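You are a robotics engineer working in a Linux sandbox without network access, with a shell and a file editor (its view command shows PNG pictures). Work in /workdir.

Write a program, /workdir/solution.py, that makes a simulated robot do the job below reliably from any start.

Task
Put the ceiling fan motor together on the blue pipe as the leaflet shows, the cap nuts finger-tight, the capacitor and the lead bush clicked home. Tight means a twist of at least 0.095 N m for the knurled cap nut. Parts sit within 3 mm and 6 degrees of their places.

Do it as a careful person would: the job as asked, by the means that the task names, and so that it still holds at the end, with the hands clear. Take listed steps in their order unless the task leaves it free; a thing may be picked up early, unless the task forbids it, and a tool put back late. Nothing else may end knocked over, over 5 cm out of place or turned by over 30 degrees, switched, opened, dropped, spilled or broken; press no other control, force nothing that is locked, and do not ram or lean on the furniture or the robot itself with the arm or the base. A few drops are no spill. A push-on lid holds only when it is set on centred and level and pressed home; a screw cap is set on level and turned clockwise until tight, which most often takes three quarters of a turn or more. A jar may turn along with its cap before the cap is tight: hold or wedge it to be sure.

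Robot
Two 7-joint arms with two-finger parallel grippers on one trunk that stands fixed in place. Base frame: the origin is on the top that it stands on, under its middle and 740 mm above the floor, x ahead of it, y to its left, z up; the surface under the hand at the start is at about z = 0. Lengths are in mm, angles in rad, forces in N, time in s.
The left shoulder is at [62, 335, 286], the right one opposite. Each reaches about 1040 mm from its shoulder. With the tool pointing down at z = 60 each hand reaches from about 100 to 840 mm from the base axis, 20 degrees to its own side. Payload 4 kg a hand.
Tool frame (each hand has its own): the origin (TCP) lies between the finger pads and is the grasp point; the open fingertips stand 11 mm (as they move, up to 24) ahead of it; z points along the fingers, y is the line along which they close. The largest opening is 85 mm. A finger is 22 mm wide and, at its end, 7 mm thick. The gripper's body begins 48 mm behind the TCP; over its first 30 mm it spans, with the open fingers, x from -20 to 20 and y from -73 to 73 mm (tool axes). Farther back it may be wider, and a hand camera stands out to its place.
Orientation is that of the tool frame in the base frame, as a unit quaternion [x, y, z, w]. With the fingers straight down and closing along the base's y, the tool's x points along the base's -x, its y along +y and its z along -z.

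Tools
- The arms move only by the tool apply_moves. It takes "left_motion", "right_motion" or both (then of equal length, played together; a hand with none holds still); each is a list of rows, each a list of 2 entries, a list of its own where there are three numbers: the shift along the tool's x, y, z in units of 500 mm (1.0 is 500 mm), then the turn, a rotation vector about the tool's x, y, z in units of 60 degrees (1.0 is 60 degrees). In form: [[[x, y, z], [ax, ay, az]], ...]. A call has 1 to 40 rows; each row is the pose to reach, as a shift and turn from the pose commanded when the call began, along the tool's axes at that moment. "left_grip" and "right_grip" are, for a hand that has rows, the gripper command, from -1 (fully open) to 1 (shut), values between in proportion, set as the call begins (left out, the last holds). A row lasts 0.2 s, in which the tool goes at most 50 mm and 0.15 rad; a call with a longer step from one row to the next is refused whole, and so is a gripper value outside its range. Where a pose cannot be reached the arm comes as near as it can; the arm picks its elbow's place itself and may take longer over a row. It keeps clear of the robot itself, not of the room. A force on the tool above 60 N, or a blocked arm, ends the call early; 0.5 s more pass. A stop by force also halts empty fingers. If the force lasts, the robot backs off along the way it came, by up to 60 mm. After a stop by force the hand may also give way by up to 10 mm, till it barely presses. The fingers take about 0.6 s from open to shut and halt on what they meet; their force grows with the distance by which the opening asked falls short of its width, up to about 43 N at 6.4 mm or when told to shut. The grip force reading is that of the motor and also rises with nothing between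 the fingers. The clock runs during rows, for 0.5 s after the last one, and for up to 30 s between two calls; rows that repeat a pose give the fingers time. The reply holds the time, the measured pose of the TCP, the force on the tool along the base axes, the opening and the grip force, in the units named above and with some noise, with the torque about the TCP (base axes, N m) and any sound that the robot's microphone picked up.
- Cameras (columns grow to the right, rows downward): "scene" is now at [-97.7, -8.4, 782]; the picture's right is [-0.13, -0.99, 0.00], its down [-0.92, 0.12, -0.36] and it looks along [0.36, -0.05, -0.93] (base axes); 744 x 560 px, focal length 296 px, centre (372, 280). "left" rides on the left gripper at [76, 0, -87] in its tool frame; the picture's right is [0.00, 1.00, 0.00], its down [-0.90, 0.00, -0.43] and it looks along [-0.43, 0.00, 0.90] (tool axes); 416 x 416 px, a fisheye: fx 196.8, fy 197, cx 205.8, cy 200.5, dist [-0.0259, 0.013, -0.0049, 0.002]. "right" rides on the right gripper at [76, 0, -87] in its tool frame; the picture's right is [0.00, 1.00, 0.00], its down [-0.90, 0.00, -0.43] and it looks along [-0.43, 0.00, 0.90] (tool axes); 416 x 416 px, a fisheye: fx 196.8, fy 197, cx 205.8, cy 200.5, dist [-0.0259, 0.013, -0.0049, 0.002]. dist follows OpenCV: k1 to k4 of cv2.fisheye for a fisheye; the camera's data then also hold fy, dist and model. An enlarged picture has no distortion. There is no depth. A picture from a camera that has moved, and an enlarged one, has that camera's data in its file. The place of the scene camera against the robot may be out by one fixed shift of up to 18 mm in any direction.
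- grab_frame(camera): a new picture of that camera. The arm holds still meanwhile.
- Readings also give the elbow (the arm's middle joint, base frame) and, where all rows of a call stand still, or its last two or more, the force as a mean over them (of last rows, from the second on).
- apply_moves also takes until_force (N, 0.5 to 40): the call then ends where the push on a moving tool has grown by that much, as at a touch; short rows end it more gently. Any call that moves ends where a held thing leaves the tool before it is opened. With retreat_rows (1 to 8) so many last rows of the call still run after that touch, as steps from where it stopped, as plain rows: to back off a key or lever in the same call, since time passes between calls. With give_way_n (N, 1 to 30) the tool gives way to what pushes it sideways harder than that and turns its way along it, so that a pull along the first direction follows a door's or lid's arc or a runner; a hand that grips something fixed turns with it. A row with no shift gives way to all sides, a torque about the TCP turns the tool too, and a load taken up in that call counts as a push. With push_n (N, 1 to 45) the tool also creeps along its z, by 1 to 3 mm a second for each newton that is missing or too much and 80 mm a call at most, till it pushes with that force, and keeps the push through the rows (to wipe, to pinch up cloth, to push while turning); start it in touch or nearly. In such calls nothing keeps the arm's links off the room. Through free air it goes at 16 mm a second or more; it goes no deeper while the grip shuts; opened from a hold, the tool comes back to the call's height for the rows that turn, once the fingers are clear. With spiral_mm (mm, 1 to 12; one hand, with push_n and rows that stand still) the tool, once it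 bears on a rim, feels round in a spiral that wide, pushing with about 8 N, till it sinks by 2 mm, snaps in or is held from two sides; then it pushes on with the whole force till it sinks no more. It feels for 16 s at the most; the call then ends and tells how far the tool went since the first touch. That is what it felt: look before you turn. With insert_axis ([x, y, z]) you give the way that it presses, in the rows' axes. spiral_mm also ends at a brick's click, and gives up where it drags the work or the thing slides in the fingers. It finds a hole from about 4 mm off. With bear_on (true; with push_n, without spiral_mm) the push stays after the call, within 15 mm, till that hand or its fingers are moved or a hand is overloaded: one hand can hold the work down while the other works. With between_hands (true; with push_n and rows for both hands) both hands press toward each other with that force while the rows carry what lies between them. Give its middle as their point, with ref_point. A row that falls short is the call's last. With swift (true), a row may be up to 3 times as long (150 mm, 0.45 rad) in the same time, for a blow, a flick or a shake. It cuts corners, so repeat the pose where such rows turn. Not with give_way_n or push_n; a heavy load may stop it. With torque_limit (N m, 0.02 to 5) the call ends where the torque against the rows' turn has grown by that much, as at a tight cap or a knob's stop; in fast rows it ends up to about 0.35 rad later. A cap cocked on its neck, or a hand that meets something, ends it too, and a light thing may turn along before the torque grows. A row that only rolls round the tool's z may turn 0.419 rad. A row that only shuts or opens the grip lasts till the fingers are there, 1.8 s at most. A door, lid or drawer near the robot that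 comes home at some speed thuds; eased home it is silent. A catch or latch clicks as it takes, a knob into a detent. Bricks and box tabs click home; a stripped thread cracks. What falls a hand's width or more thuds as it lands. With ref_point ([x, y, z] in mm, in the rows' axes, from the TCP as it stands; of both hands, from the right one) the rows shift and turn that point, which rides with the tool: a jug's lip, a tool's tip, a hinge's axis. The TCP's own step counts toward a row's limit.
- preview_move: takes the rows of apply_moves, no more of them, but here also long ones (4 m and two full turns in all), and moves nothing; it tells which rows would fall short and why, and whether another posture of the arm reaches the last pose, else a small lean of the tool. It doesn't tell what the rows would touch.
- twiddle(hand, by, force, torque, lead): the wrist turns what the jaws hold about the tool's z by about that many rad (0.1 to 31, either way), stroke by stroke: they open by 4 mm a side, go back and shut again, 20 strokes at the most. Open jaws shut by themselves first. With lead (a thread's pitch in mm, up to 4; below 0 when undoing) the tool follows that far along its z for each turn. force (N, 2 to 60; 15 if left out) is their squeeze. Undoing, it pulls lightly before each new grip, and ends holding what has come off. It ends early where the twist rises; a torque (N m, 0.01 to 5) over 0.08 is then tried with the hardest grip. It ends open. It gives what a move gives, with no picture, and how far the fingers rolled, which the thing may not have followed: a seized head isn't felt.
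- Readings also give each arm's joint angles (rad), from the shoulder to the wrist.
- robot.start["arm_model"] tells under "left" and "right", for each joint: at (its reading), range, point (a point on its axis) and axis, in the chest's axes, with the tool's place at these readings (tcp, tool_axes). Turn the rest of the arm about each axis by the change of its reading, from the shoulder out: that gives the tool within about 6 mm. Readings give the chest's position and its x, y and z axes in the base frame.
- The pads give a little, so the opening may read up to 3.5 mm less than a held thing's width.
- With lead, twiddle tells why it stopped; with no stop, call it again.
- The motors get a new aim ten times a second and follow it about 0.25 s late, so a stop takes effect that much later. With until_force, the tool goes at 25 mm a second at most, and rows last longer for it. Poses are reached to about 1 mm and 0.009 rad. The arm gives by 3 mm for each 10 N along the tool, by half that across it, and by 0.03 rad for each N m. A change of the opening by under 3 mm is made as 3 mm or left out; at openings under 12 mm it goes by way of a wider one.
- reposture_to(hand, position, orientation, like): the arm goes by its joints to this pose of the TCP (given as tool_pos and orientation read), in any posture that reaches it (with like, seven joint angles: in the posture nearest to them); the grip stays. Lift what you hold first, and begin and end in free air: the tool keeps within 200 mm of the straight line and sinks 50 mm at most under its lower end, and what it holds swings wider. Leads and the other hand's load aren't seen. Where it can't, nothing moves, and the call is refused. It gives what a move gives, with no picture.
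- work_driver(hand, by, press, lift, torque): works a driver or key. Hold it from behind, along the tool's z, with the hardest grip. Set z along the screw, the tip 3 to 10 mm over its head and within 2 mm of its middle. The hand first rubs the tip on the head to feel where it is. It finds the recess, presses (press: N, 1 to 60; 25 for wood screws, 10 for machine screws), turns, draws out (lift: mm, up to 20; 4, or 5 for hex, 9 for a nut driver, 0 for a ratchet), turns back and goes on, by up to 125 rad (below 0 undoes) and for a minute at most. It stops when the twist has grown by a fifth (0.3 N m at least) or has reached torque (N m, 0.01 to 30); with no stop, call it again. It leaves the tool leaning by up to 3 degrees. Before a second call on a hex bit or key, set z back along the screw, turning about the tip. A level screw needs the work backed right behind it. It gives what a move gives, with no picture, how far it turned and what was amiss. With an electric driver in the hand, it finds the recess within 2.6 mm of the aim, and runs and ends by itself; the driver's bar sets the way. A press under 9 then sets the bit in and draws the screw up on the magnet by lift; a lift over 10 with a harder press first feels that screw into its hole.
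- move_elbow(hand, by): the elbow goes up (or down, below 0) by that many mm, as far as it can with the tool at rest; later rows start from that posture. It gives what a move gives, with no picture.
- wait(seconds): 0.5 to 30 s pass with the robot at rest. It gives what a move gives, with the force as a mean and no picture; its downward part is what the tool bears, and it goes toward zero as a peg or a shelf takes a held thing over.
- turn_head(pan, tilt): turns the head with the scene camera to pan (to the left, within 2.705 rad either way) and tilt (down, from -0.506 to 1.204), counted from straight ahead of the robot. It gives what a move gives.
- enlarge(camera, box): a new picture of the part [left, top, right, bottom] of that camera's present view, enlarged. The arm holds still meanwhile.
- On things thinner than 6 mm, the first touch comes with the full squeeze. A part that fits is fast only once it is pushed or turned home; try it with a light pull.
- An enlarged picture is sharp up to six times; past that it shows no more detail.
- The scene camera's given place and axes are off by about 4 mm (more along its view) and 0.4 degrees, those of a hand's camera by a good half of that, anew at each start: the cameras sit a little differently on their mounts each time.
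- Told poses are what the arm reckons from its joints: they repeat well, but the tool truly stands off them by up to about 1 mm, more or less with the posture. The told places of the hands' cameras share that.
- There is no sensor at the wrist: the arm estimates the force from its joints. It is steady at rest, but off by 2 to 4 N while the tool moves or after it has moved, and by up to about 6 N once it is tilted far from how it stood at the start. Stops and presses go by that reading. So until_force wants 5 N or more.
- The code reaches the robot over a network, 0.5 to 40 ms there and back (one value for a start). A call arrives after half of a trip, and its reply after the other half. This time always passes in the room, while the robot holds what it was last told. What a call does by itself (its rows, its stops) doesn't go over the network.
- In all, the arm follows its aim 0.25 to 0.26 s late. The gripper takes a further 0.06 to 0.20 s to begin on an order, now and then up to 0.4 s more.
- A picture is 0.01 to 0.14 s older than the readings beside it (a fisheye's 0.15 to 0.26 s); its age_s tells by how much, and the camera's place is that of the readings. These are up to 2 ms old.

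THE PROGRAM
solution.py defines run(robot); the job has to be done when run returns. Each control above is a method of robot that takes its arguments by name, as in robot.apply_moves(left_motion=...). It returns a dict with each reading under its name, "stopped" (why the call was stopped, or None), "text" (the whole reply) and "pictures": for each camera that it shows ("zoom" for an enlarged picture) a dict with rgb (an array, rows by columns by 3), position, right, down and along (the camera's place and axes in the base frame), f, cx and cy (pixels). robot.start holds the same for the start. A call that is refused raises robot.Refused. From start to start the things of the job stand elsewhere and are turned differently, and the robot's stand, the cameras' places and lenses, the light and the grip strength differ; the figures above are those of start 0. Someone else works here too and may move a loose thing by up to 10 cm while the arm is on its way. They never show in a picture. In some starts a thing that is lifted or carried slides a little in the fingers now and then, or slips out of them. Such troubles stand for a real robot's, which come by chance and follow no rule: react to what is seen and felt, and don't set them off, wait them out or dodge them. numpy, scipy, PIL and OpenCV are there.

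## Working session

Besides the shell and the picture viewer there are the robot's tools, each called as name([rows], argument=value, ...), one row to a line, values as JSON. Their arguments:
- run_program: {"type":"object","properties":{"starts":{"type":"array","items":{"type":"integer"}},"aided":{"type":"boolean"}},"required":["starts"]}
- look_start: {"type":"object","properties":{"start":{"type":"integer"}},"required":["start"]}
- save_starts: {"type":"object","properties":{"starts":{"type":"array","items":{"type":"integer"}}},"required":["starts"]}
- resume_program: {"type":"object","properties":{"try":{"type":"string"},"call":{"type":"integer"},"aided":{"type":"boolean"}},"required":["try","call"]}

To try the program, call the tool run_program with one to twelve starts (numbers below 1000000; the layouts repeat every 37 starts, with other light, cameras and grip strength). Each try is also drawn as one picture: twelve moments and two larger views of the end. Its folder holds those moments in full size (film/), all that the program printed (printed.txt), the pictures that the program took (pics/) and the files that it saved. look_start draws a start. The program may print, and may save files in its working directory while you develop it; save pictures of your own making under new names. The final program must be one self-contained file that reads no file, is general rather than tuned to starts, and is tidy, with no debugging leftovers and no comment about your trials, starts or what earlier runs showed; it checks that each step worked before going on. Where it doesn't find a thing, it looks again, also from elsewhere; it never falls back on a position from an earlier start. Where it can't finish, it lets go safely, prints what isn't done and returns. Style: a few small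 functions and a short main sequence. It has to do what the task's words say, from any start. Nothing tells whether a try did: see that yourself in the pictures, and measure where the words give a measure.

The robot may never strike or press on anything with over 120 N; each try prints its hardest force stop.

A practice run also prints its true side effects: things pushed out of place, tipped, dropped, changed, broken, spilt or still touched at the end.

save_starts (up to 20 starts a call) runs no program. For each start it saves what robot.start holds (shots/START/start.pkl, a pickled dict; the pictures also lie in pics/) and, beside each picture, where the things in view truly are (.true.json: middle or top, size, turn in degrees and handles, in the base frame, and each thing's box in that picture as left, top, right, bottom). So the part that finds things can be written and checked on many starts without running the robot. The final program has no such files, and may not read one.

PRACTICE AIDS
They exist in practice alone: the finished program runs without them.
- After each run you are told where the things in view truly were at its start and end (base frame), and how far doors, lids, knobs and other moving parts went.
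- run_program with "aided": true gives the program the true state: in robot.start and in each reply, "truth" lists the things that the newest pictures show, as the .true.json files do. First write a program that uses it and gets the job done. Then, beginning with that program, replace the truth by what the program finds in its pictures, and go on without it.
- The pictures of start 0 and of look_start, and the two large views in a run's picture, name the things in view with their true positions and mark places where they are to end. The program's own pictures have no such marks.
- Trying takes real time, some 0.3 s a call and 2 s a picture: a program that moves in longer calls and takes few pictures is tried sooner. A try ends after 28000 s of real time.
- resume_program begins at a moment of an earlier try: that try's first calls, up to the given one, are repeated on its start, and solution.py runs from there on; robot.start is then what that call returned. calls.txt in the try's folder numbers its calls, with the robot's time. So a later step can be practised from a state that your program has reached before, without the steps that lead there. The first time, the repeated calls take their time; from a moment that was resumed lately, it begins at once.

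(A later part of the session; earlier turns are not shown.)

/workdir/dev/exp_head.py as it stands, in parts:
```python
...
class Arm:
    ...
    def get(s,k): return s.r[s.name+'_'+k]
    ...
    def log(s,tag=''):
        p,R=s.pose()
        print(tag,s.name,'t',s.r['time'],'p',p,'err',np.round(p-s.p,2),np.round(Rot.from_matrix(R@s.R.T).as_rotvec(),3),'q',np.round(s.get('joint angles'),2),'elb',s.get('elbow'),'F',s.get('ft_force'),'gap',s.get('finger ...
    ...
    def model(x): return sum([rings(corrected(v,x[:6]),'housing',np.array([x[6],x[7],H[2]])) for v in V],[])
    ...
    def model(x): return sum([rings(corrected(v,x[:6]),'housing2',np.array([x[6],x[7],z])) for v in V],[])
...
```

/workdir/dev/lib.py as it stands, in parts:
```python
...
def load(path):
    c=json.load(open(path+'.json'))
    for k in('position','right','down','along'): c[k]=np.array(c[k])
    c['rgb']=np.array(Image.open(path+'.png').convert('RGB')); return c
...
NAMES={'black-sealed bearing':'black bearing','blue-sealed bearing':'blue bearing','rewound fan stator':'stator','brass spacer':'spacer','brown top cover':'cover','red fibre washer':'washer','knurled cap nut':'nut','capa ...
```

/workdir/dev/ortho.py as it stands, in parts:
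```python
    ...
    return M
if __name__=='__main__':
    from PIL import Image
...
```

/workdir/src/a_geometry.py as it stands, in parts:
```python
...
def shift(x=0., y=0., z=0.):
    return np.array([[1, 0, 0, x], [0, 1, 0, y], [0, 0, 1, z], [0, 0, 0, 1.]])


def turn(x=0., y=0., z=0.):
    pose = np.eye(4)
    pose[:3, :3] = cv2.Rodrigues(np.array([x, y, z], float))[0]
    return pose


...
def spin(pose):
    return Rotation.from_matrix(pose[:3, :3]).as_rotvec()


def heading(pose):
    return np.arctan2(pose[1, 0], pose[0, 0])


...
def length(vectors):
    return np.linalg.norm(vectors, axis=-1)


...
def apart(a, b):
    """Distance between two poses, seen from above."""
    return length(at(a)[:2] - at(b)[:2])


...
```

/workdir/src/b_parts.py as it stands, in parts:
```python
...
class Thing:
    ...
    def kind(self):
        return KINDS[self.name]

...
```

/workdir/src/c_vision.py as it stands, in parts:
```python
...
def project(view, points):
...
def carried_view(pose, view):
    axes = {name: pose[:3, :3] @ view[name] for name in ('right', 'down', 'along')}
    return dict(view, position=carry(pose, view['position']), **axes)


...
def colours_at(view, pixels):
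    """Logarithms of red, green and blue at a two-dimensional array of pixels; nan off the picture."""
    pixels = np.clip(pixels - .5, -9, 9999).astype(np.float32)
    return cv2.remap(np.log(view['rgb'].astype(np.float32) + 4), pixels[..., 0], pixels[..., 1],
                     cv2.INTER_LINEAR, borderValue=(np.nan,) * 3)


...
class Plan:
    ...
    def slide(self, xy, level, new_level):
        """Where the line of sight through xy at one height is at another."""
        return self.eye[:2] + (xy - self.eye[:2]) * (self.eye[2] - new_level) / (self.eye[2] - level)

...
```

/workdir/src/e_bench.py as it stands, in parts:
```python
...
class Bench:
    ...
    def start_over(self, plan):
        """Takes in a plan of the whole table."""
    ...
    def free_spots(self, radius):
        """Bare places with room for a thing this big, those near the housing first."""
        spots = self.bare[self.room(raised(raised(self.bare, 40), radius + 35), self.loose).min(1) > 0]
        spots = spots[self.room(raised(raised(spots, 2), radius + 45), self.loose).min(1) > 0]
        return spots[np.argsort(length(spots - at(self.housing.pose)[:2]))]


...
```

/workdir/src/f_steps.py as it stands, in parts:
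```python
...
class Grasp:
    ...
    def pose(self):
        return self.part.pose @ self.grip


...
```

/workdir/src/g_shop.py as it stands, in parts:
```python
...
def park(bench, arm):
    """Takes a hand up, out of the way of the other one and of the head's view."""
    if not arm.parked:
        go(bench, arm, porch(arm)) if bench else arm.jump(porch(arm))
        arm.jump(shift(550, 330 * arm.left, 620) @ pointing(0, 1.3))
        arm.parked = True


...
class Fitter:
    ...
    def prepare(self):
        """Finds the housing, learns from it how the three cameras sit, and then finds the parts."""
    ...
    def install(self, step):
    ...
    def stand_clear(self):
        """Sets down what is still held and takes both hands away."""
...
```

```bash
cd /workdir && cat src/g_*.py
```

```text
# ---------------------------------------------------------------- getting about

def porch(arm):
    return shift(330, 330 * arm.left, 340) @ pointing(0)


def route_room(bench, arm, poses):
    """The least room that the hand and its load have when going by the joints through these poses."""
    joints = [arm.joints_for(pose) for pose in poses]
    if any(q is None for q in joints):
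        return -np.inf
    passed = [arm.pose_for(a + (b - a) * t) for a, b in zip(joints, joints[1:]) for t in np.linspace(0, 1, 25)]
    balls = np.vstack([hand_balls(passed, arm.gap)] + ([load_balls(passed, arm.load)] if arm.load else []))
    return min(bench.room(balls, bench.loose).min(), (balls[:, 2] - balls[:, 3]).min() - 40)


def go(bench, arm, pose):
    """Takes a hand to a pose in free air, by a way round where the direct one is tight."""
    if alike(arm.pose, pose, 40, .2):
        return arm.move(pose)
    withdraw(arm, [])
    middle = shift(330, 120 * arm.left, 340) @ pointing(-.66 * arm.left)
    above = [shift(z=90) @ arm.pose, shift(z=90) @ pose]
    routes = [[], above[:1], above[1:], [middle], [porch(arm)], above, [above[0], middle, above[1]]]
    for point in max(routes, key=lambda route: min(20, route_room(bench, arm, [arm.pose, *route, pose]))) + [pose]:
        arm.jump(point)


def withdraw(arm, poses):
    """Backs out through these poses and up to travelling height, also where a move ends early."""
    for pose in poses + [None]:
        for _ in range(2):
            goal = lifted(arm.pose, arm.load) if pose is None else pose
            if not alike(arm.pose, goal, 6, .06):
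                arm.call('apply_moves', **arm.rows(arm.line(goal, 40 if pose is None else 20) + [goal]))


def park(bench, arm):
    """Takes a hand up, out of the way of the other one and of the head's view."""
    if not arm.parked:
        go(bench, arm, porch(arm)) if bench else arm.jump(porch(arm))
        arm.jump(shift(550, 330 * arm.left, 620) @ pointing(0, 1.3))
        arm.parked = True


def viewpoint(bench, arms, point, shunned=None):
    """An arm and a pose from which its camera sees the point, if need be well away from a shunned camera place."""
    options = []
    for arm, yaw, lean in product(arms, FULL_TURN[::2], (0, -.35, .35, .7)):
        tool = shift(z=CLEAR + 25) @ pointing(yaw, lean)
        eye, sight = arm.camera(tool)['position'], tool[:3, :3] @ (-.25, 0, 1)
        pose = shift(*(point - eye - sight * (point[2] - eye[2]) / sight[2])) @ tool
        eye = arm.camera(pose)['position']
        if shunned is None or length(eye - shunned) > 100:
            hidden = sum(bench.hidden(eye, point + (x, y, 0), bench.loose) for x, y in ring(10, count=4))
            options.append((6 * lean ** 2 + 4 * hidden, (arm, pose)))
    return cheapest(options, lambda option, _: path_cost(bench, option[0], [option[1]], OPEN, bench.loose))


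# ---------------------------------------------------------------- measuring and fitting one part

def check_hold(arm):
    """Looks how the load sits in the fingers, since it may have slid."""
    load, kind = arm.load, arm.load.kind
    pivot = shift(*carry(load.pose, (kind.grip + 5) * UP))
    view = arm.look_at(arm.pose @ load.pose, kind.edges)

    def slid(x):
        return pivot @ shift(*x[:3]) @ turn(*x[3:5]) @ inv(pivot) @ load.pose @ turn(z=x[5])

    def measure(spread, reach):
        x, quality = fit(lambda x: [(view, arm.pose @ slid(x), kind.edges)], spread, reach)
        points = raised(ring(kind.solids[0][3]), 0)
        return quality, length(carry(slid(x), points) - carry(load.pose, points)).max(), slid(x)

    quality, moved, pose = measure((.7, .2, .3, .005, .015, .02), 2.5)
    if quality < .3 or moved > 2:
        quality, moved, pose = max((quality - .05, moved, pose), measure((4, .3, 4, .005, .08, .08), 6), key=lambda m: m[0])
    if quality > .2 and moved > .8:
        load.pose = pose


def aimed_seat(bench, arm, step, seat):
    """The seat, corrected by a close look at the step's guide."""
    edges, height = step.guide
    expected = bench.housing.pose @ shift(z=height)
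    found, quality = refine([arm.look_at(expected, edges)], expected, edges, (1.5, 1.5, .2, 0, 0, .03))
    return found @ inv(expected) @ seat if quality > .2 else seat


def lower(arm, step, seat):
    """Lowers the load to its seat, and feels round for the way in if it comes to rest too high."""
    def tool(foot):
        return at_height(seat, foot) @ inv(arm.load.pose)

    arm.heard_snap = False
    arm.move(tool(step.entry + 25))
    arm.move(tool(step.entry + 4))
    arm.feel(tool(step.held - 2.5))
    for _ in range(2):
        if arm.foot() > step.held + 2:
            arm.spiral()
            if arm.foot() > step.held:
                arm.feel(shift(z=step.held - 2.5 - arm.foot()) @ arm.pose)
    if arm.foot() > step.held + 2:
        raise Failed(f'it came to rest {arm.foot() - step.held:.0f} mm too high')


def click(bench, arm, step):
    """Presses the load home, and turns the clip back if that has swung it round."""
    for force in 12, 20, 30:
        if not arm.heard_snap:
            arm.feel(shift(z=-16) @ arm.pose, force, 1)
    if not arm.heard_snap and arm.foot() > step.home + .8:
        raise Failed('it did not click')
    x, y, _ = at(inv(bench.housing.pose) @ arm.pose @ arm.load.pose)
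    if step.name == 'capacitor' and abs(y) > 1.2:
        arm.move(bench.housing.pose @ turn(z=-np.arctan2(y, x)) @ inv(bench.housing.pose) @ arm.pose)


def screw(arm, step):
    """Runs a nut down until it is tight; takes it off again if it binds early or never."""
    for _ in range(5):
        stopped = arm.call('twiddle', hand=arm.side, by=25, force=15, torque=.15, lead=.8)
        if stopped:
            break
    if stopped and 'torque' in stopped and arm.foot() < step.home + 2.5:
        return
    for _ in range(4):
        arm.call('twiddle', hand=arm.side, by=-25, force=30, lead=-.8)
        arm.grip(0)
        arm.feel(shift(z=step.entry + 8 - arm.foot()) @ arm.pose)
        if arm.foot() > step.entry + 6:
            break
    raise Failed('it did not run down tight')


def is_seated(arm, thing):
    edges = thing.kind.edges
    found, quality = refine([arm.look_at(thing.pose, edges)], thing.pose, edges, (1, 1, 1.5, 0, 0, .03))
    return quality > .2 and alike(found, thing.pose, 3, .09)


# ---------------------------------------------------------------- the fitter

class Fitter:
    def __init__(self, robot):
        self.robot, self.arms = robot, [Arm(robot, 'left'), Arm(robot, 'right')]
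        self.head_error, self.bench = np.zeros(3), None
        self.tried = []    # tool poses that were used in vain in this step
        self.misses = 0    # how often the part in the hand would not go in

    def holder(self):
        return next((arm for arm in self.arms if arm.load), None)

    def doubt(self, pose):
        return 25 * sum(alike(pose, tried, 50, .6) for tried in self.tried)

    def travel(self, arm, pose):
        for other in self.arms:
            if other is not arm:
                park(self.bench, other)
        if arm.parked:
            arm.jump(porch(arm))
        go(self.bench, arm, pose)

    def head_view(self, points):
        pixels = project(self.head, points)
        box = np.clip([pixels.min(0), pixels.max(0)], 0, self.head['rgb'].shape[1::-1]).ravel()
        view = self.robot.enlarge(camera='scene', box=box.tolist())['pictures']['zoom']
        return dict(view, position=view['position'] + self.head_error)

    def table_plan(self):
        for arm in self.arms:
            park(self.bench, arm)
        self.robot.turn_head(pan=0, tilt=1.204)
        self.head = self.robot.grab_frame(camera='scene')['pictures']['scene']
        tiles = [self.head_view(raised(middle + patch((-265, 265), (-255, 255)), 0))
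                 for middle in patch((110, 620), (-440, 40, 520))]
        return Plan(tiles + [dict(self.head, position=self.head['position'] + self.head_error)], (-200, -750), (1000, 800))

    def survey(self):
        self.bench.start_over(self.table_plan())

    def prepare(self):
        """Finds the housing, learns from it how the three cameras sit, and then finds the parts."""
        self.bench = Bench(self.table_plan())
        housing = self.bench.housing
        view = self.head_view(carry(housing.pose, raised(ring(100), 83)))
        from_head = refine([view], housing.pose, housing.kind.edges, (6, 6, 12, 0, 0, 0), 4)[0]
        for arm in self.arms:
            self.calibrate(arm)
        self.head_error += at(housing.pose) - at(from_head)
        self.survey()

    def calibrate(self, arm):
        """Looks at the empty housing from four sides: that gives its place and the error of the hand's camera."""
        housing, views = self.bench.housing, []
        away = at(housing.pose) - arm.shoulder
        for twist, back, height in (-2.36, 0, 215), (-.79, 70, 200), (.79, 0, 135), (2.36, 0, 215):
            pose = shift(*at(housing.pose)[:2], height) @ pointing(np.arctan2(away[1], away[0]) + twist) @ shift(x=-back)
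            if arm.joints_for(pose) is not None:
                self.travel(arm, pose)
                views.append(arm.look(carry(housing.pose, raised(ring(90 if views else 120), 83))))
            if len(views) == 1:
                for _, found in Plan(views, at(housing.pose)[:2] - 200, at(housing.pose)[:2] + 200).find(housing.kind)[:1]:
                    housing.pose = found @ turn(z=heading(housing.pose))
        if len(views) > 2:
            x, quality = fit(lambda x: [(corrected(view, x[:6]), shift(*x[6:]) @ housing.pose, housing.kind.edges)
                                        for view in views], (2, 2, 2, .004, .004, .004, 4, 4), 6)
            if quality < .3:
                raise Failed('the housing does not look as it should')
            arm.lens_error += x[:6]
            views = [corrected(view, x[:6]) for view in views]
            pose = turned_to_studs(views, shift(*x[6:]) @ housing.pose, STEEL, 97)
            housing.pose = refine(views, pose, STUD_ENDS, (0, 0, 0, 0, 0, .02), 2)[0]

    def look_around(self, arm, xy):
        arm.grip(OPEN)
        self.bench.update(Plan([arm.look(raised(xy + ring(150), 0))], xy - 190, xy + 190))

    def search(self):
        """Looks into one of the places that no camera has seen yet."""
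        xy = self.bench.likeliest_hiding_place()
        self.bench.unseen = self.bench.unseen[length(self.bench.unseen - xy) > 25]
        choice = viewpoint(self.bench, self.arms, np.append(xy, 5))
        if choice:
            self.travel(*choice)
            self.look_around(choice[0], xy)
            self.bench.mark_seen(choice[0].camera(choice[0].pose)['position'], xy)

    def plan_fit(self, arm, load, step):
        """The seat, turned as suits the arm best, or None if the load cannot be fitted as it is held."""
        if load.name != step.name or -load.pose[2, 2] < np.cos(load.kind.lean):
            return None
        seats = [step.seat(self.bench.housing.pose, yaw) for yaw in step.yaws]
        options = [(self.doubt(seat @ inv(load.pose)), seat) for seat in seats]
        return cheapest(options, lambda seat, _: path_cost(
            self.bench, arm, way_to_fit(seat, step, load), load.kind.width + SPARE, self.bench.loose))

    def plan_grasp(self, step):
        """The best way to take a part for this step, or None."""
        def further_cost(grasp, limit):
            arm, others = grasp.arm, self.bench.others(grasp.thing)
            load = Thing(step.name if grasp.part.name == 'leaning stator' else grasp.part.name, inv(grasp.grip))
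            path = way_to_pick(grasp.pose, load)
            cost = path_cost(self.bench, arm, path, load.kind.width + SPARE, others)
            if cost < limit:
                eye = arm.camera(path[1])['position']
                cost += min(30, crowding(self.bench, load_balls(between(path)[1:], load), others))
                cost += 3 * sum(self.bench.hidden(eye, point, others) for point in grasp.thing.rims()[:12:3])
            return cost + 12 * (cost < limit and self.plan_fit(arm, load, step) is None)

        things = [thing for thing in self.bench.loose if thing.name.endswith(step.name)
                  and sum(apart(thing.pose, tried) < 30 for tried in self.tried) < 4]
        return cheapest([(cost + 20 * (1 - thing.score) + self.doubt(part.pose @ grip), Grasp(arm, thing, part, grip))
                         for thing in things for cost, part, grip in ways_to_hold(thing) for arm in self.arms], further_cost)

    def study(self, arm, thing):
        """Finds what a plan does not show: how the stator leans and where the cover has its holes."""
        points = carry(thing.pose, np.vstack([raised(ring(85), 20), raised(ring(45), 20 + thing.kind.grip)]))
        if thing.name == 'cover':
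            views = [arm.look(points)]
            pose = refine(views, thing.pose, thing.kind.edges[:1], (3, 3, 0, 0, 0, 0), 5)[0]
            thing.pose = turned_to_studs(views, pose, -RED, 2)
        if thing.name == 'leaning stator':
            views = [arm.look(points)]
            choice = viewpoint(self.bench, [arm], at(thing.pose) + 70 * UP, views[0]['position'])
            if choice:
                self.travel(*choice)
                views.append(arm.look(points))
            thing.name = 'stator'
            thing.pose = refine(views, tilted_stator(views, thing.pose), thing.kind.edges, (2, 2, 2, .03, .03, 0), 4)[0]

    def sight(self, step):
        """Finds a part for the step, looks at it and its neighbours from above and plans the grasp."""
        looked = None
        for _ in range(60):
            grasp = self.plan_grasp(step)
            if grasp and looked is not None and apart(grasp.thing.pose, looked) < 60:
                self.study(self.arms[self.arms[0].parked], grasp.thing)
                return self.plan_grasp(step) or grasp
            if grasp:
                looked = grasp.thing.pose
                self.travel(grasp.arm, way_to_pick(grasp.pose, Thing(grasp.part.name, inv(grasp.grip)))[-1])
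                self.look_around(grasp.arm, at(looked)[:2])
            elif looked is None and len(self.bench.unseen):
                self.search()
            else:
                break
        self.survey()
        raise Failed('it was not found where it can be taken')

    def pick(self, step):
        grasp = self.sight(step)
        arm, part, kind = grasp.arm, grasp.part, grasp.part.kind
        path = way_to_pick(grasp.pose, Thing(part.name, inv(grasp.grip)))
        self.tried.append(grasp.pose)
        self.travel(arm, path[2])
        if not arm.can_follow(path[1::-1]):
            raise Failed('the arm cannot get there')
        arm.grip(kind.width + SPARE)
        try:
            arm.move(path[1])
            if kind.edges:
                view = arm.look_at(part.pose, kind.edges)
                part.pose, quality = refine([view], part.pose, kind.edges, GRASP_SPREAD.get(part.name, (2, 2, .1, 0, 0, .03)))
                if quality < .3:
                    raise Failed('it is not there as expected')
            arm.move(grasp.pose @ shift(z=-30))
            arm.feel(grasp.pose, 8, 4)
            if not alike(arm.pose, grasp.pose, 2.5, .03):
                raise Failed('the fingers met something')
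            arm.grip(0)
            if not arm.holds(kind):
                arm.grip(kind.width + SPARE)
                raise Failed('the fingers did not get it')
            self.take_over(grasp)
        finally:
            withdraw(arm, [arm.pose @ shift(z=-60)] if arm.load else path[1:2])
        if not arm.holds(kind):
            raise Failed('it slipped out')

    def take_over(self, grasp):
        """Notes the part as held; the closing pads have centred it."""
        pose = inv(grasp.arm.pose) @ grasp.part.pose
        grasp.arm.load = Thing(grasp.part.name, shift(y=-(inv(grasp.arm.pose) @ grasp.pose)[1, 3]) @ pose)
        self.bench.loose.remove(grasp.thing)
        self.tried.pop()
        self.misses = 0

    def set_down(self, arm):
        """Stands the load on a free place where both hands can take it from straight above."""
        load, options = arm.load, []
        for rank, xy in enumerate(self.bench.free_spots(load.kind.radius)[:80]):
            awkward = sum(a.joints_for(shift(*xy, z) @ pointing(0)) is None for a in self.arms for z in (25, 275))
            poses = [shift(*xy) @ turn(z=yaw) @ inv(load.pose) for yaw in FULL_TURN]
            options += [(.05 * rank + 5 * awkward + self.doubt(pose), pose) for pose in poses]
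        pose = cheapest(options, lambda pose, _: path_cost(
            self.bench, arm, [pose, lifted(pose, load)], load.kind.width + SPARE, self.bench.loose))
        if pose is None:
            raise Failed('there is no place to set it down')
        self.tried.append(pose)
        self.travel(arm, lifted(pose, load))
        if not arm.can_follow([pose]):
            raise Failed('the arm cannot get there')
        try:
            arm.move(shift(z=14) @ pose)
            arm.feel(shift(z=-5) @ pose, 6)
            if arm.foot() > 6:
                raise Failed('it met something on the way down')
            standing = arm.pose @ load.pose
            arm.grip(load.kind.width + SPARE + 6)
            arm.load = None
            self.bench.loose.append(Thing(load.name, shift(*at(standing)[:2]) @ turn(z=heading(standing))))
            self.tried.pop()
        finally:
            withdraw(arm, [])

    def put(self, arm, step, seat):
        path = way_to_fit(seat, step, arm.load)
        self.tried.append(seat @ inv(arm.load.pose))
        self.misses += 1
        self.travel(arm, path[3])
        try:
            arm.move(path[2])
            check_hold(arm)
            aimed = aimed_seat(self.bench, arm, step, seat)
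            lower(arm, step, aimed)
            if step.finish == 'click':
                click(self.bench, arm, step)
            if step.finish == 'screw':
                screw(arm, step)
            arm.grip(arm.load.kind.width + SPARE)
            arm.load, fitted = None, Thing(step.name, shift(*at(aimed) - at(seat)) @ seat)
            withdraw(arm, [shift(z=50) @ arm.pose])
        finally:
            withdraw(arm, [])
        self.confirm(arm, fitted)

    def confirm(self, arm, fitted):
        """Looks whether the part sits in its place, from other sides too if it does not seem to."""
        for _ in range(3):
            if is_seated(arm, fitted):
                return self.bench.fixed.append(fitted)
            top = carry(fitted.pose, (fitted.kind.level + 8) * UP)
            self.travel(*viewpoint(self.bench, [arm], top, arm.camera(arm.pose)['position']) or (arm, arm.pose))
        self.survey()
        raise Failed('it is not to be seen in its place')

    def recover(self):
        arm = self.holder()
        if arm:
            arm.call('wait', seconds=1)
            if not arm.holds(arm.load.kind):
                arm.load = None
                self.survey()

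    def install(self, step):
        self.tried = []
        for _ in range(16):
            arm = self.holder()
            try:
                if not arm:
                    self.pick(step)
                elif self.misses < 3 and (seat := self.plan_fit(arm, arm.load, step)) is not None:
                    return self.put(arm, step, seat)
                else:
                    self.set_down(arm)
            except Failed as trouble:
                print(f'{step.name}: {trouble}')
                self.recover()
        raise Failed(f'the {step.name} could not be fitted')

    def stand_clear(self):
        """Sets down what is still held and takes both hands away."""
        for arm in self.arms:
            try:
                if arm.load:
                    self.set_down(arm)
                park(self.bench, arm)
            except Failed as trouble:
                print(f'{arm.side} hand: {trouble}')


GRASP_SPREAD = {'stator': (1, 1, 1, .015, .015, 0), 'capacitor': (2, 2, 1, 0, 0, 0)}


def run(robot):
    fitter, steps = Fitter(robot), list(STEPS)
    try:
        fitter.prepare()
        while steps:
            fitter.install(steps[0])
            steps.pop(0)
    except Failed as trouble:
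        print(f'Stopped, since {trouble}. Not fitted:', ', '.join(step.name for step in steps))
    fitter.stand_clear()
```

```bash
cd /workdir && cat dev/lib.py && cat /tmp/t.py && python3 -c "
import json,pickle
t=json.load(open('shots/9/pics/000_scene.true.json'))
for x in t['things']: print({k:v for k,v in x.items() if k!='box'})
d=pickle.load(open('runs/015_start9/data.pkl','rb')); print(d.keys()); print(type(d['tiles']), len(d['tiles'])); print({k:(v if k!='rgb' else v.shape) for k,v in d['tiles'][0].items()})
s=pickle.load(open('shots/9/start.pkl','rb')); print(s.keys()); print({k:(v if k!='rgb' else v.shape) for k,v in s['pictures']['left'].items()})
"; ls runs; ls dev
```

```text
import glob, pickle, json, sys, time
import numpy as np
from PIL import Image, ImageDraw
for _f in sorted(glob.glob('/workdir/src/*.py')): exec(compile(open(_f).read(),_f,'exec'))
np.set_printoptions(precision=2,suppress=True,linewidth=220)
def load(path):
    c=json.load(open(path+'.json'))
    for k in('position','right','down','along'): c[k]=np.array(c[k])
    c['rgb']=np.array(Image.open(path+'.png').convert('RGB')); return c
def overlay(view,items,size=416,text=''):
    k=size/view['rgb'].shape[1]; im=Image.fromarray((255*(view['rgb']/255)**.7).astype(np.uint8)).resize((size,int(view['rgb'].shape[0]*k)),Image.LANCZOS); d=ImageDraw.Draw(im)
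    for pose,edges in items:
        for u,v in project(view,outline(view,pose,edges)[0])*k: d.ellipse([u-1,v-1,u+.5,v+.5],fill=(0,255,255))
    d.text((2,2),text,fill=(255,255,0)); return im
def sheet(ims,cols,out='/tmp/m.png'):
    w,h=max(i.width for i in ims),max(i.height for i in ims); M=Image.new('RGB',(w*cols,h*((len(ims)+cols-1)//cols)))
    for k,i in enumerate(ims): M.paste(i,(k%cols*w,k//cols*h))
    M.save(out)
NAMES={'black-sealed bearing':'black bearing','blue-sealed bearing':'blue bearing','rewound fan stator':'stator','brass spacer':'spacer','brown top cover':'cover','red fibre washer':'washer','knurled cap nut':'nut','capacitor clip':'clip','white running capacitor':'lying capacitor','black lead bush':'bush','studded rotor housing':'housing'}
exec(open('/workdir/dev/lib.py').read())
from multiprocessing import Pool
def go(s):
    d=pickle.load(open(f'/workdir/runs/015_start{s}/data.pkl','rb')); t0=time.time()
    plan=Plan(d['tiles']+[d['cam']],(-200,-750),(1000,800)); t1=time.time(); out=[str(plan.table().round().ravel())]
    for name,kind in {'leaflet':LEAFLET,**KINDS}.items():
        T=[np.array(t['centre'][:2]) for t in d['truth'] if NAMES.get(t['name'])==name]; r=plan.find(kind,.35)
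        hit=[any(length(at(p)[:2]-t)<32 for t in T) for _,p in r]
        out.append(f"{name[:5]} {len(T)}:"+','.join('%d%s'%(100*sc,'' if h else '(%d,%d%s)'%(*at(p)[:2],',%d'%np.degrees(heading(p)) if len(kind.yaws)>1 else '')) for (sc,p),h in zip(r[:len(T)+2],hit)))
    return ' '.join([str(s),'%.1f %.1f'%(t1-t0,time.time()-t1),' | '.join(out)])
for l in Pool(4).map(go,(0,1,3,4,5,6,7,9,12,13,16,17)): print(l)
{'name': 'black-sealed bearing', 'centre': [531.0, 94.0, 5.0], 'size': [32.0, 32.0, 10.0], 'yaw': -133.0, 'tilt': 0, 'foot_top_z': [0.0, 10.0]}
{'name': 'rewound fan stator', 'centre': [484.0, -75.0, 64.0], 'size': [110.0, 110.0, 118.0], 'yaw': -20.0, 'tilt': 23, 'foot_top_z': [-20.0, 148.0]}
{'name': 'blue-sealed bearing', 'centre': [336.0, -197.0, 6.0], 'size': [35.0, 35.0, 11.0], 'yaw': -15.0, 'tilt': 0, 'foot_top_z': [0.0, 11.0]}
{'name': 'brown top cover', 'centre': [442.0, 387.0, 12.0], 'size': [166.0, 166.0, 24.0], 'yaw': -89.0, 'tilt': 0, 'foot_top_z': [0.0, 24.0]}
{'name': 'red fibre washer', 'centre': [275.0, 362.0, 17.0], 'size': [14.0, 14.0, 3.0], 'yaw': -75.0, 'tilt': 0, 'foot_top_z': [15.0, 18.0]}
{'name': 'red fibre washer', 'centre': [286.0, 323.0, 17.0], 'size': [14.0, 14.0, 3.0], 'yaw': -75.0, 'tilt': 0, 'foot_top_z': [15.0, 18.0]}
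{'name': 'red fibre washer', 'centre': [297.0, 285.0, 17.0], 'size': [14.0, 14.0, 3.0], 'yaw': -75.0, 'tilt': 0, 'foot_top_z': [15.0, 18.0]}
{'name': 'red fibre washer', 'centre': [307.0, 246.0, 17.0], 'size': [14.0, 14.0, 3.0], 'yaw': -75.0, 'tilt': 0, 'foot_top_z': [15.0, 18.0]}
{'name': 'capacitor clip', 'centre': [205.0, -74.0, 8.0], 'size': [59.0, 32.0, 16.0], 'yaw': 94.0, 'tilt': 0, 'foot_top_z': [0.0, 16.0]}
{'name': 'knurled cap nut', 'centre': [240.0, 442.0, 8.0], 'size': [14.0, 14.0, 15.0], 'yaw': 127.0, 'tilt': 0, 'foot_top_z': [0.0, 15.0]}
{'name': 'knurled cap nut', 'centre': [247.0, 120.0, 8.0], 'size': [14.0, 14.0, 15.0], 'yaw': 90.0, 'tilt': 0, 'foot_top_z': [0.0, 15.0]}
{'name': 'knurled cap nut', 'centre': [194.0, 247.0, 8.0], 'size': [14.0, 14.0, 15.0], 'yaw': -54.0, 'tilt': 0, 'foot_top_z': [0.0, 15.0]}
{'name': 'white running capacitor', 'centre': [124.0, -23.0, 14.0], 'size': [27.0, 27.0, 48.0], 'yaw': 53.0, 'tilt': 90, 'foot_top_z': [0.0, 27.0]}
{'name': 'black lead bush', 'centre': [326.0, 4.0, 7.0], 'size': [20.0, 20.0, 14.0], 'yaw': 34.0, 'tilt': 0, 'foot_top_z': [0.0, 14.0]}
{'name': 'studded rotor housing', 'centre': [385.0, 95.0, 68.0], 'size': [166.0, 166.0, 60.0], 'yaw': -90.0, 'tilt': 0, 'foot_top_z': [38.0, 98.0]}
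{'name': 'stator rest', 'centre': [423.0, -92.0, 13.0], 'size': [68.0, 68.0, 25.0], 'yaw': -82.0, 'tilt': 0, 'foot_top_z': [0.0, 25.0]}
dict_keys(['cam', 'tiles', 'truth'])
<class 'list'> 6
{'position': array([-9.690e+01,  1.000e-01,  7.822e+02]), 'right': array([ 0.0018, -1.    ,  0.    ]), 'down': array([-0.9312, -0.0017, -0.3646]), 'along': array([ 3.646e-01,  7.000e-04, -9.312e-01]), 'f': 902.4, 'cx': -164.8, 'cy': 132.2, 'age_s': 0.016, 'rgb': (560, 744, 3)}
dict_keys(['stopped', 'text', 'time', 'left_tool_pos', 'left_orientation', 'left_ft_force', 'left_ft_torque', 'left_finger_gap', 'left_gripper_force', 'left_joint angles', 'left_elbow', 'right_tool_pos', 'right_orientation', 'right_ft_force', 'right_ft_torque', 'right_finger_gap', 'right_gripper_force', 'right_joint angles', 'right_elbow', 'chest position', 'chest axes', 'head pan, tilt', 'pictures', 'arm_model'])
{'position': array([244.1, 198.3, 469.5]), 'right': array([-8.0e-04,  1.0e+00, -1.3e-03]), 'down': array([0.9014, 0.0013, 0.433 ]), 'along': array([ 4.330e-01, -9.000e-04, -9.014e-01]), 'f': 196.8, 'cx': 205.8, 'cy': 200.5, 'fy': 197.0, 'dist': array([-0.0259,  0.013 , -0.0049,  0.002 ]), 'model': 'fisheye', 'age_s': 0.219, 'rgb': (416, 416, 3)}
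002_start0
003_start0
004_start0
005_start12
006_start16
006_start2
007_start0
008_start18
009_start18
010_start18
011_start18
012_start18
013_start18
014_start18
015_start0
015_start1
015_start12
015_start13
015_start16
015_start17
015_start3
015_start4
015_start5
015_start6
015_start7
015_start9
base0.py
base1.py
base2.py
exp_all.py
exp_head.py
exp_lib.py
lib.py
mont.py
ortho.py
util.py
vis1.py
```

```bash
mkdir -p /workdir/dev && cd /workdir && cat > dev/fake.py <<'EOF'
exec(open('/workdir/dev/lib.py').read())
import io, contextlib, traceback
RealPlan=Plan
class Refused(Exception): pass
def truth_things(truth):
    out=[]
    for t in truth:
        n=NAMES.get(t['name']) or {'stator rest':'rest'}.get(t['name'])
        if not n: continue
        c=np.array(t['centre']); y=np.radians(t['yaw'])
        if n=='clip': p=shift(*c[:2])@turn(z=y)@shift(-19)
        elif n=='stator': n='leaning stator'; p=shift(*c[:2])
        elif n=='washer': p=shift(*c[:2])@turn(z=y)
        else: p=shift(*c[:2])@turn(z=y)
        out.append(Thing(n,p))
    W=[t for t in out if t.name=='washer']
    if W: out.append(Thing('rail',shift(*np.mean([at(w.pose) for w in W],0))@turn(z=heading(W[0].pose))))
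    return out
class FakeRobot:
    Refused=Refused
    def __init__(s,start,world):
        s.st=pickle.load(open(f'/workdir/shots/{start}/start.pkl','rb')); s.world=world; s.log=[]; s.pose={}; s.gap={}; s.lens={}
        for a in 'left','right':
            p=shift(*s.st[a+'_tool_pos']); p[:3,:3]=Rotation.from_quat(s.st[a+'_orientation']).as_matrix(); s.pose[a]=p; s.gap[a]=85.
            s.lens[a]=carried_view(inv(p),s.st['pictures'][a])
    def reply(s,stopped=None,text='',**k):
        r={'stopped':stopped,'text':text,**k}
        for a in s.pose:
            r[a+'_tool_pos']=at(s.pose[a]).copy(); r[a+'_orientation']=Rotation.from_matrix(s.pose[a][:3,:3]).as_quat(); r[a+'_finger_gap']=s.gap[a]
        return r
    def wait(s,seconds): return s.reply()
    def turn_head(s,pan,tilt): return s.reply()
    def view(s,camera): return s.st['pictures']['scene'] if camera=='scene' else carried_view(s.pose[camera],s.lens[camera])
    def grab_frame(s,camera): s.log.append('pic'); return {'pictures':{camera:s.view(camera)}}
    def enlarge(s,camera,box):
        s.log.append('pic')
        assert box[2]>box[0]+5 and box[3]>box[1]+5, box
        return {'pictures':{'zoom':s.view(camera)}}
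    def reposture_to(s,hand,position,orientation,like):
        p=shift(*position); p[:3,:3]=Rotation.from_quat(orientation).as_matrix(); s.pose[hand]=p; s.log.append('jump'); return s.reply()
    def preview_move(s,**k): return {'text':'every row is in reach'}
    def twiddle(s,hand,by,force,lead,torque=None):
        s.pose[hand]=shift(z=-5.5)@s.pose[hand]; s.gap[hand]=20; return s.reply('the twist at the wrist rose to the torque asked for')
    def apply_moves(s,until_force=None,push_n=None,spiral_mm=None,insert_axis=None,**k):
        a='left' if 'left_motion' in k else 'right'; rows=k[a+'_motion']; assert 1<=len(rows)<=40; s.log.append('move')
        prev=np.eye(4)
        for sh,ro in rows:
            c=shift(*np.array(sh)*500)@turn(*np.array(ro)*np.pi/3); d=inv(prev)@c; prev=c
            assert length(at(d))<=50 and length(spin(d))<=.15,(at(d),spin(d))
        s.pose[a]=s.pose[a]@c; text=''
        arm=next((x for x in s.fitter.arms if x.side==a),None)
        if until_force and arm.load:
            floor=s.step.held if apart(s.pose[a]@arm.load.pose,s.fitter.bench.housing.pose)<90 else 0
            if until_force>10: floor=s.step.home; text='heard: snap'
            foot=(s.pose[a]@arm.load.pose)[2,3]
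            if foot<floor: s.pose[a]=shift(z=floor-foot)@s.pose[a]
        if a+'_grip' in k:
            assert -1<=k[a+'_grip']<=1
            s.gap[a]=(1-k[a+'_grip'])/2*85
            if s.gap[a]<1:
                near=min((t for t in s.world if t.name not in('rail','rest','housing')),key=lambda t:apart(t.pose,s.pose[a])+100*(not t.name.endswith(s.step.name)))
                s.world.remove(near); s.gap[a]=near.kind.width-1.5
            elif arm.load and apart(s.pose[a]@arm.load.pose,s.fitter.bench.housing.pose)>90:
                p=s.pose[a]@arm.load.pose; s.world.append(Thing(arm.load.name,shift(*at(p)[:2])))
        return s.reply(text=text)
def trial(start):
    global Plan, refine, fit, turned_to_studs, tilted_stator
    d=pickle.load(open(f'/workdir/runs/015_start{start}/data.pkl','rb')); t0=time.time()
    real=RealPlan(d['tiles']+[d['cam']],(-200,-750),(1000,800)); world=truth_things(d['truth']); rb=FakeRobot(start,world); out=[]
    class FakePlan(RealPlan):
        def __init__(s,views,low,high): s.eye,s.low,s.high=views[0]['position'],np.array(low),np.array(high)
        def share(s,colour,points): return np.zeros(points.shape[:-2])
        def table(s): return real.table()
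        def find(s,kind):
            if kind is LEAFLET: return real.find(kind)
            return [(.9,t.pose.copy()) for t in world if t.kind is kind and (abs(at(t.pose)[:2]-(s.low+s.high)/2)<140).all()]
    Plan=FakePlan
    refine=lambda views,pose,*a:(pose,.9)
    fit=lambda model,spread,reach:(model(np.zeros(len(spread))) and np.zeros(len(spread)),.9)
    turned_to_studs=lambda views,pose,*a:pose@turn(z=.1)
    tilted_stator=lambda views,pose:pose@turn(.3 if start==9 else 0)
    class F(Fitter):
        def table_plan(s):
            for arm in s.arms: park(s.bench,arm)
            s.head=d['cam']; out.append('SURVEY'); return real
        def search(s): out.append('search'); super().search()
        def take_over(s,g):
            out.append(f'{g.arm.side[0]} pick {g.thing.name} lean {np.degrees(np.arccos(-g.pose[2,2])):.0f}'); super().take_over(g)
        def set_down(s,arm): super().set_down(arm); out.append('set down %s'%at(s.bench.loose[-1].pose)[:2].round())
    f=F(rb); rb.fitter=f; lines=[]
    try:
        f.prepare(); lines.append(f'== {start} prepare {time.time()-t0:.0f}s jumps {rb.log.count("jump")} unseen {len(f.bench.unseen)} '+', '.join(t.name+('' if any(w.name==t.name and apart(w.pose,t.pose)<35 for w in world) else '(FALSE %d,%d)'%tuple(at(t.pose)[:2])) for t in f.bench.loose if not any(w.name==t.name and apart(w.pose,t.pose)<35 for w in world))+' missing: '+', '.join(w.name for w in world if w.name!='housing' and not any(w.name==t.name and apart(w.pose,t.pose)<35 for t in f.bench.loose)))
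        for step in STEPS:
            rb.step=step; t1=time.time(); out.clear(); rb.log.clear(); buf=io.StringIO()
            try:
                with contextlib.redirect_stdout(buf): f.install(step)
            finally: lines.append(f'  {step.name:14s}{time.time()-t1:5.1f}s j{rb.log.count("jump")} m{rb.log.count("move")} p{rb.log.count("pic")} '+'; '.join(out)[:200]+' '+buf.getvalue().replace('\n',' / ')[:200])
        f.stand_clear()
    except Exception: lines.append(traceback.format_exc()[-900:])
    return '\n'.join(lines)
if __name__=='__main__':
    from multiprocessing import Pool
    for l in Pool(2).imap(trial,[int(a) for a in sys.argv[1:]]): print(l,flush=True)
EOF
OMP_NUM_THREADS=1 timeout 550 python3 dev/fake.py 0 9
```

```text
== 0 prepare 21s jumps 18 unseen 397 lying capacitor(FALSE 231,-58), nut(FALSE 329,-418), nut(FALSE 316,-407) missing: nut
  black bearing   0.6s j3 m15 p5 l pick black bearing lean 0 
  stator          1.0s j4 m15 p7 l pick stator lean 0 
  spacer          1.6s j2 m16 p5 l pick spacer lean 20 
  blue bearing    2.1s j2 m16 p5 l pick blue bearing lean 10 
  cover           0.4s j2 m16 p6 l pick cover lean 0 
  washer          0.3s j5 m15 p5 r pick washer lean 0 
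  washer          0.5s j2 m16 p5 r pick washer lean 0 
  washer          0.4s j2 m16 p5 r pick washer lean 0 
  washer          0.2s j2 m16 p5 r pick washer lean 0 
  nut             0.8s j2 m16 p5 r pick nut lean 0 
  nut             1.3s j5 m16 p5 l pick nut lean 0 
  nut             3.1s j8 m45 p11 r pick nut lean 0 nut: the fingers did not get it / nut: the fingers did not get it / nut: the fingers did not get it / 
  nut            26.7s j83 m10 p47 search; search; search; search; search; search; search; search; search; search; search; search; search; search; search; search; search; search; search; search; search; search; search; search; search;  nut: it was not found where it can be taken / 
                                     ~~~~~~~~~^^^^^^
  File "/workdir/src/g_shop.py", line 405, in install
    self.pick(step)
    ~~~~~~~~~^^^^^^
  File "/workdir/src/g_shop.py", line 314, in pick
    arm.grip(0)
    ~~~~~~~~^^^
  File "/workdir/src/d_arm.py", line 104, in grip
    self.call('apply_moves', **{f'{self.side}_grip': 1 - 2 * gap / OPEN}, **self.rows([self.pose]))
    ~~~~~~~~~^^^^^^^^^^^^^^^^^^^^^^^^^^^^^^^^^^^^^^^^^^^^^^^^^^^^^^^^^^^^^^^^^^^^^^^^^^^^^^^^^^^^^^
  File "/workdir/src/d_arm.py", line 39, in call
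    self.reply = getattr(self.robot, control)(**arguments)
                 ~~~~~~~~~~~~~~~~~~~~~~~~~~~~^^^^^^^^^^^^^
  File "/workdir/dev/fake.py", line 61, in apply_moves
    near=min((t for t in s.world if t.name not in('rail','rest','housing')),key=lambda t:apart(t.pose,s.pose[a])+100*(not t.name.endswith(s.step.name)))
ValueError: min() iterable argument is empty

== 9 prepare 19s jumps 18 unseen 330 rest(FALSE 412,-89) missing: black bearing
  black bearing   0.9s j4 m15 p6 search; r pick black bearing lean 0 
  stator          1.1s j4 m15 p7 r pick stator lean 17 
  spacer        298.5s j894 m1 p495 search; search; search; search; search; search; search; search; search; search; search; search; search; search; search; search; search; search; search; search; search; search; search; search; search;  spacer: it was not found where it can be taken / spacer: it was not found where it can be taken / spacer: it was not found where it can be taken / spacer: it was not found where it can be taken / spac
Traceback (most recent call last):
  File "/workdir/dev/fake.py", line 96, in trial
    with contextlib.redirect_stdout(buf): f.install(step)
                                          ~~~~~~~~~^^^^^^
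  File "/workdir/src/g_shop.py", line 413, in install
    raise Failed(f'the {step.name} could not be fitted')
Failed: the spacer could not be fitted
```

```bash
cd /workdir && cat > /tmp/b.py <<'EOF'
exec(open('/workdir/dev/fake.py').read().split("if __name__")[0])
from multiprocessing import Pool
def one(s):
    d=pickle.load(open(f'/workdir/runs/015_start{s}/data.pkl','rb'))
    plan=RealPlan(d['tiles']+[d['cam']],(-200,-750),(1000,800)); b=Bench(plan); b.start_over(plan); world=truth_things(d['truth'])
    pts=np.dstack([plan.xy,np.full(plan.xy.shape[:2],10)]); im=np.full(pts.shape,np.nan,np.float32)
    for v in d['tiles']+[d['cam']]: im=np.where(np.isnan(im),colours_at(v,project(v,pts)),im)
    im=Image.fromarray(np.clip(np.exp(np.nan_to_num(im))*1.3,0,255).astype(np.uint8)[::-1,::-1]); D=ImageDraw.Draw(im)
    P=lambda xy:(800-xy[1],1000-xy[0])
    for xy in b.unseen: u,v=P(xy); D.ellipse([u-2,v-2,u+2,v+2],fill=(255,0,255))
    for xy in b.free_spots(20): u,v=P(xy); D.ellipse([u-1,v-1,u+1,v+1],fill=(255,255,255))
    for t in b.loose: u,v=P(plan.slide(at(t.pose)[:2],t.kind.level,10)); r=t.kind.radius+3; D.ellipse([u-r,v-r,u+r,v+r],outline=(0,255,255)); D.text((u+r,v),t.name+' %d'%(100*t.score),fill=(255,255,0))
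    im.save(f'/tmp/plan{s}.png')
    return f'{s} unseen {len(b.unseen)} false: '+', '.join('%s(%d,%d;%d)'%(t.name,*at(t.pose)[:2],100*t.score) for t in b.loose if not any(w.name==t.name and apart(w.pose,t.pose)<35 for w in world))+' missing: '+', '.join('%s(%d,%d)'%(w.name,*at(w.pose)[:2]) for w in world if w.name!='housing' and not any(w.name==t.name and apart(w.pose,t.pose)<35 for t in b.loose))
for l in Pool(2).imap(one,[int(a) for a in sys.argv[1:]]): print(l,flush=True)
EOF
OMP_NUM_THREADS=1 python3 /tmp/b.py 0 1 3 4 5 6 7 9 12 13 16 17
```

```text
0 unseen 397 false: lying capacitor(231,-58;50), nut(329,-418;68), nut(316,-407;59) missing: nut(148,417)
1 unseen 314 false: rest(404,-80;66) missing: 
3 unseen 348 false: rest(414,-207;98), lying capacitor(-56,50;47), nut(532,-322;74), nut(515,-316;66) missing: 
4 unseen 334 false: rest(425,-154;99), lying capacitor(-54,-301;42), nut(415,-225;65), nut(433,-231;64) missing: bush(520,73)
5 unseen 399 false: rest(359,-86;99), nut(467,-114;70), nut(448,-110;63) missing: 
6 unseen 325 false: rest(369,-239;99) missing: spacer(213,-462)
7 unseen 327 false: rest(417,-109;99), lying capacitor(-60,-273;47), nut(433,-239;69), nut(416,-232;62) missing: 
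9 unseen 329 false: rest(412,-89;52) missing: black bearing(531,94)
12 unseen 339 false: rest(418,-114;99), nut(434,-281;72), nut(417,-272;63) missing: 
13 unseen 327 false: rest(308,-106;99), lying capacitor(-169,-384;44), lying capacitor(-167,-240;44), nut(345,-184;66), nut(329,-177;59) missing: washer(172,407), nut(112,390)
16 unseen 247 false: rest(338,-86;99), lying capacitor(563,-164;44), lying capacitor(328,383;43), nut(478,-4;65), nut(460,-4;64) missing: 
17 unseen 342 false: rest(358,-53;100), nut(443,13;66), nut(425,13;63) missing: nut(185,444), nut(98,515), nut(199,531)
```

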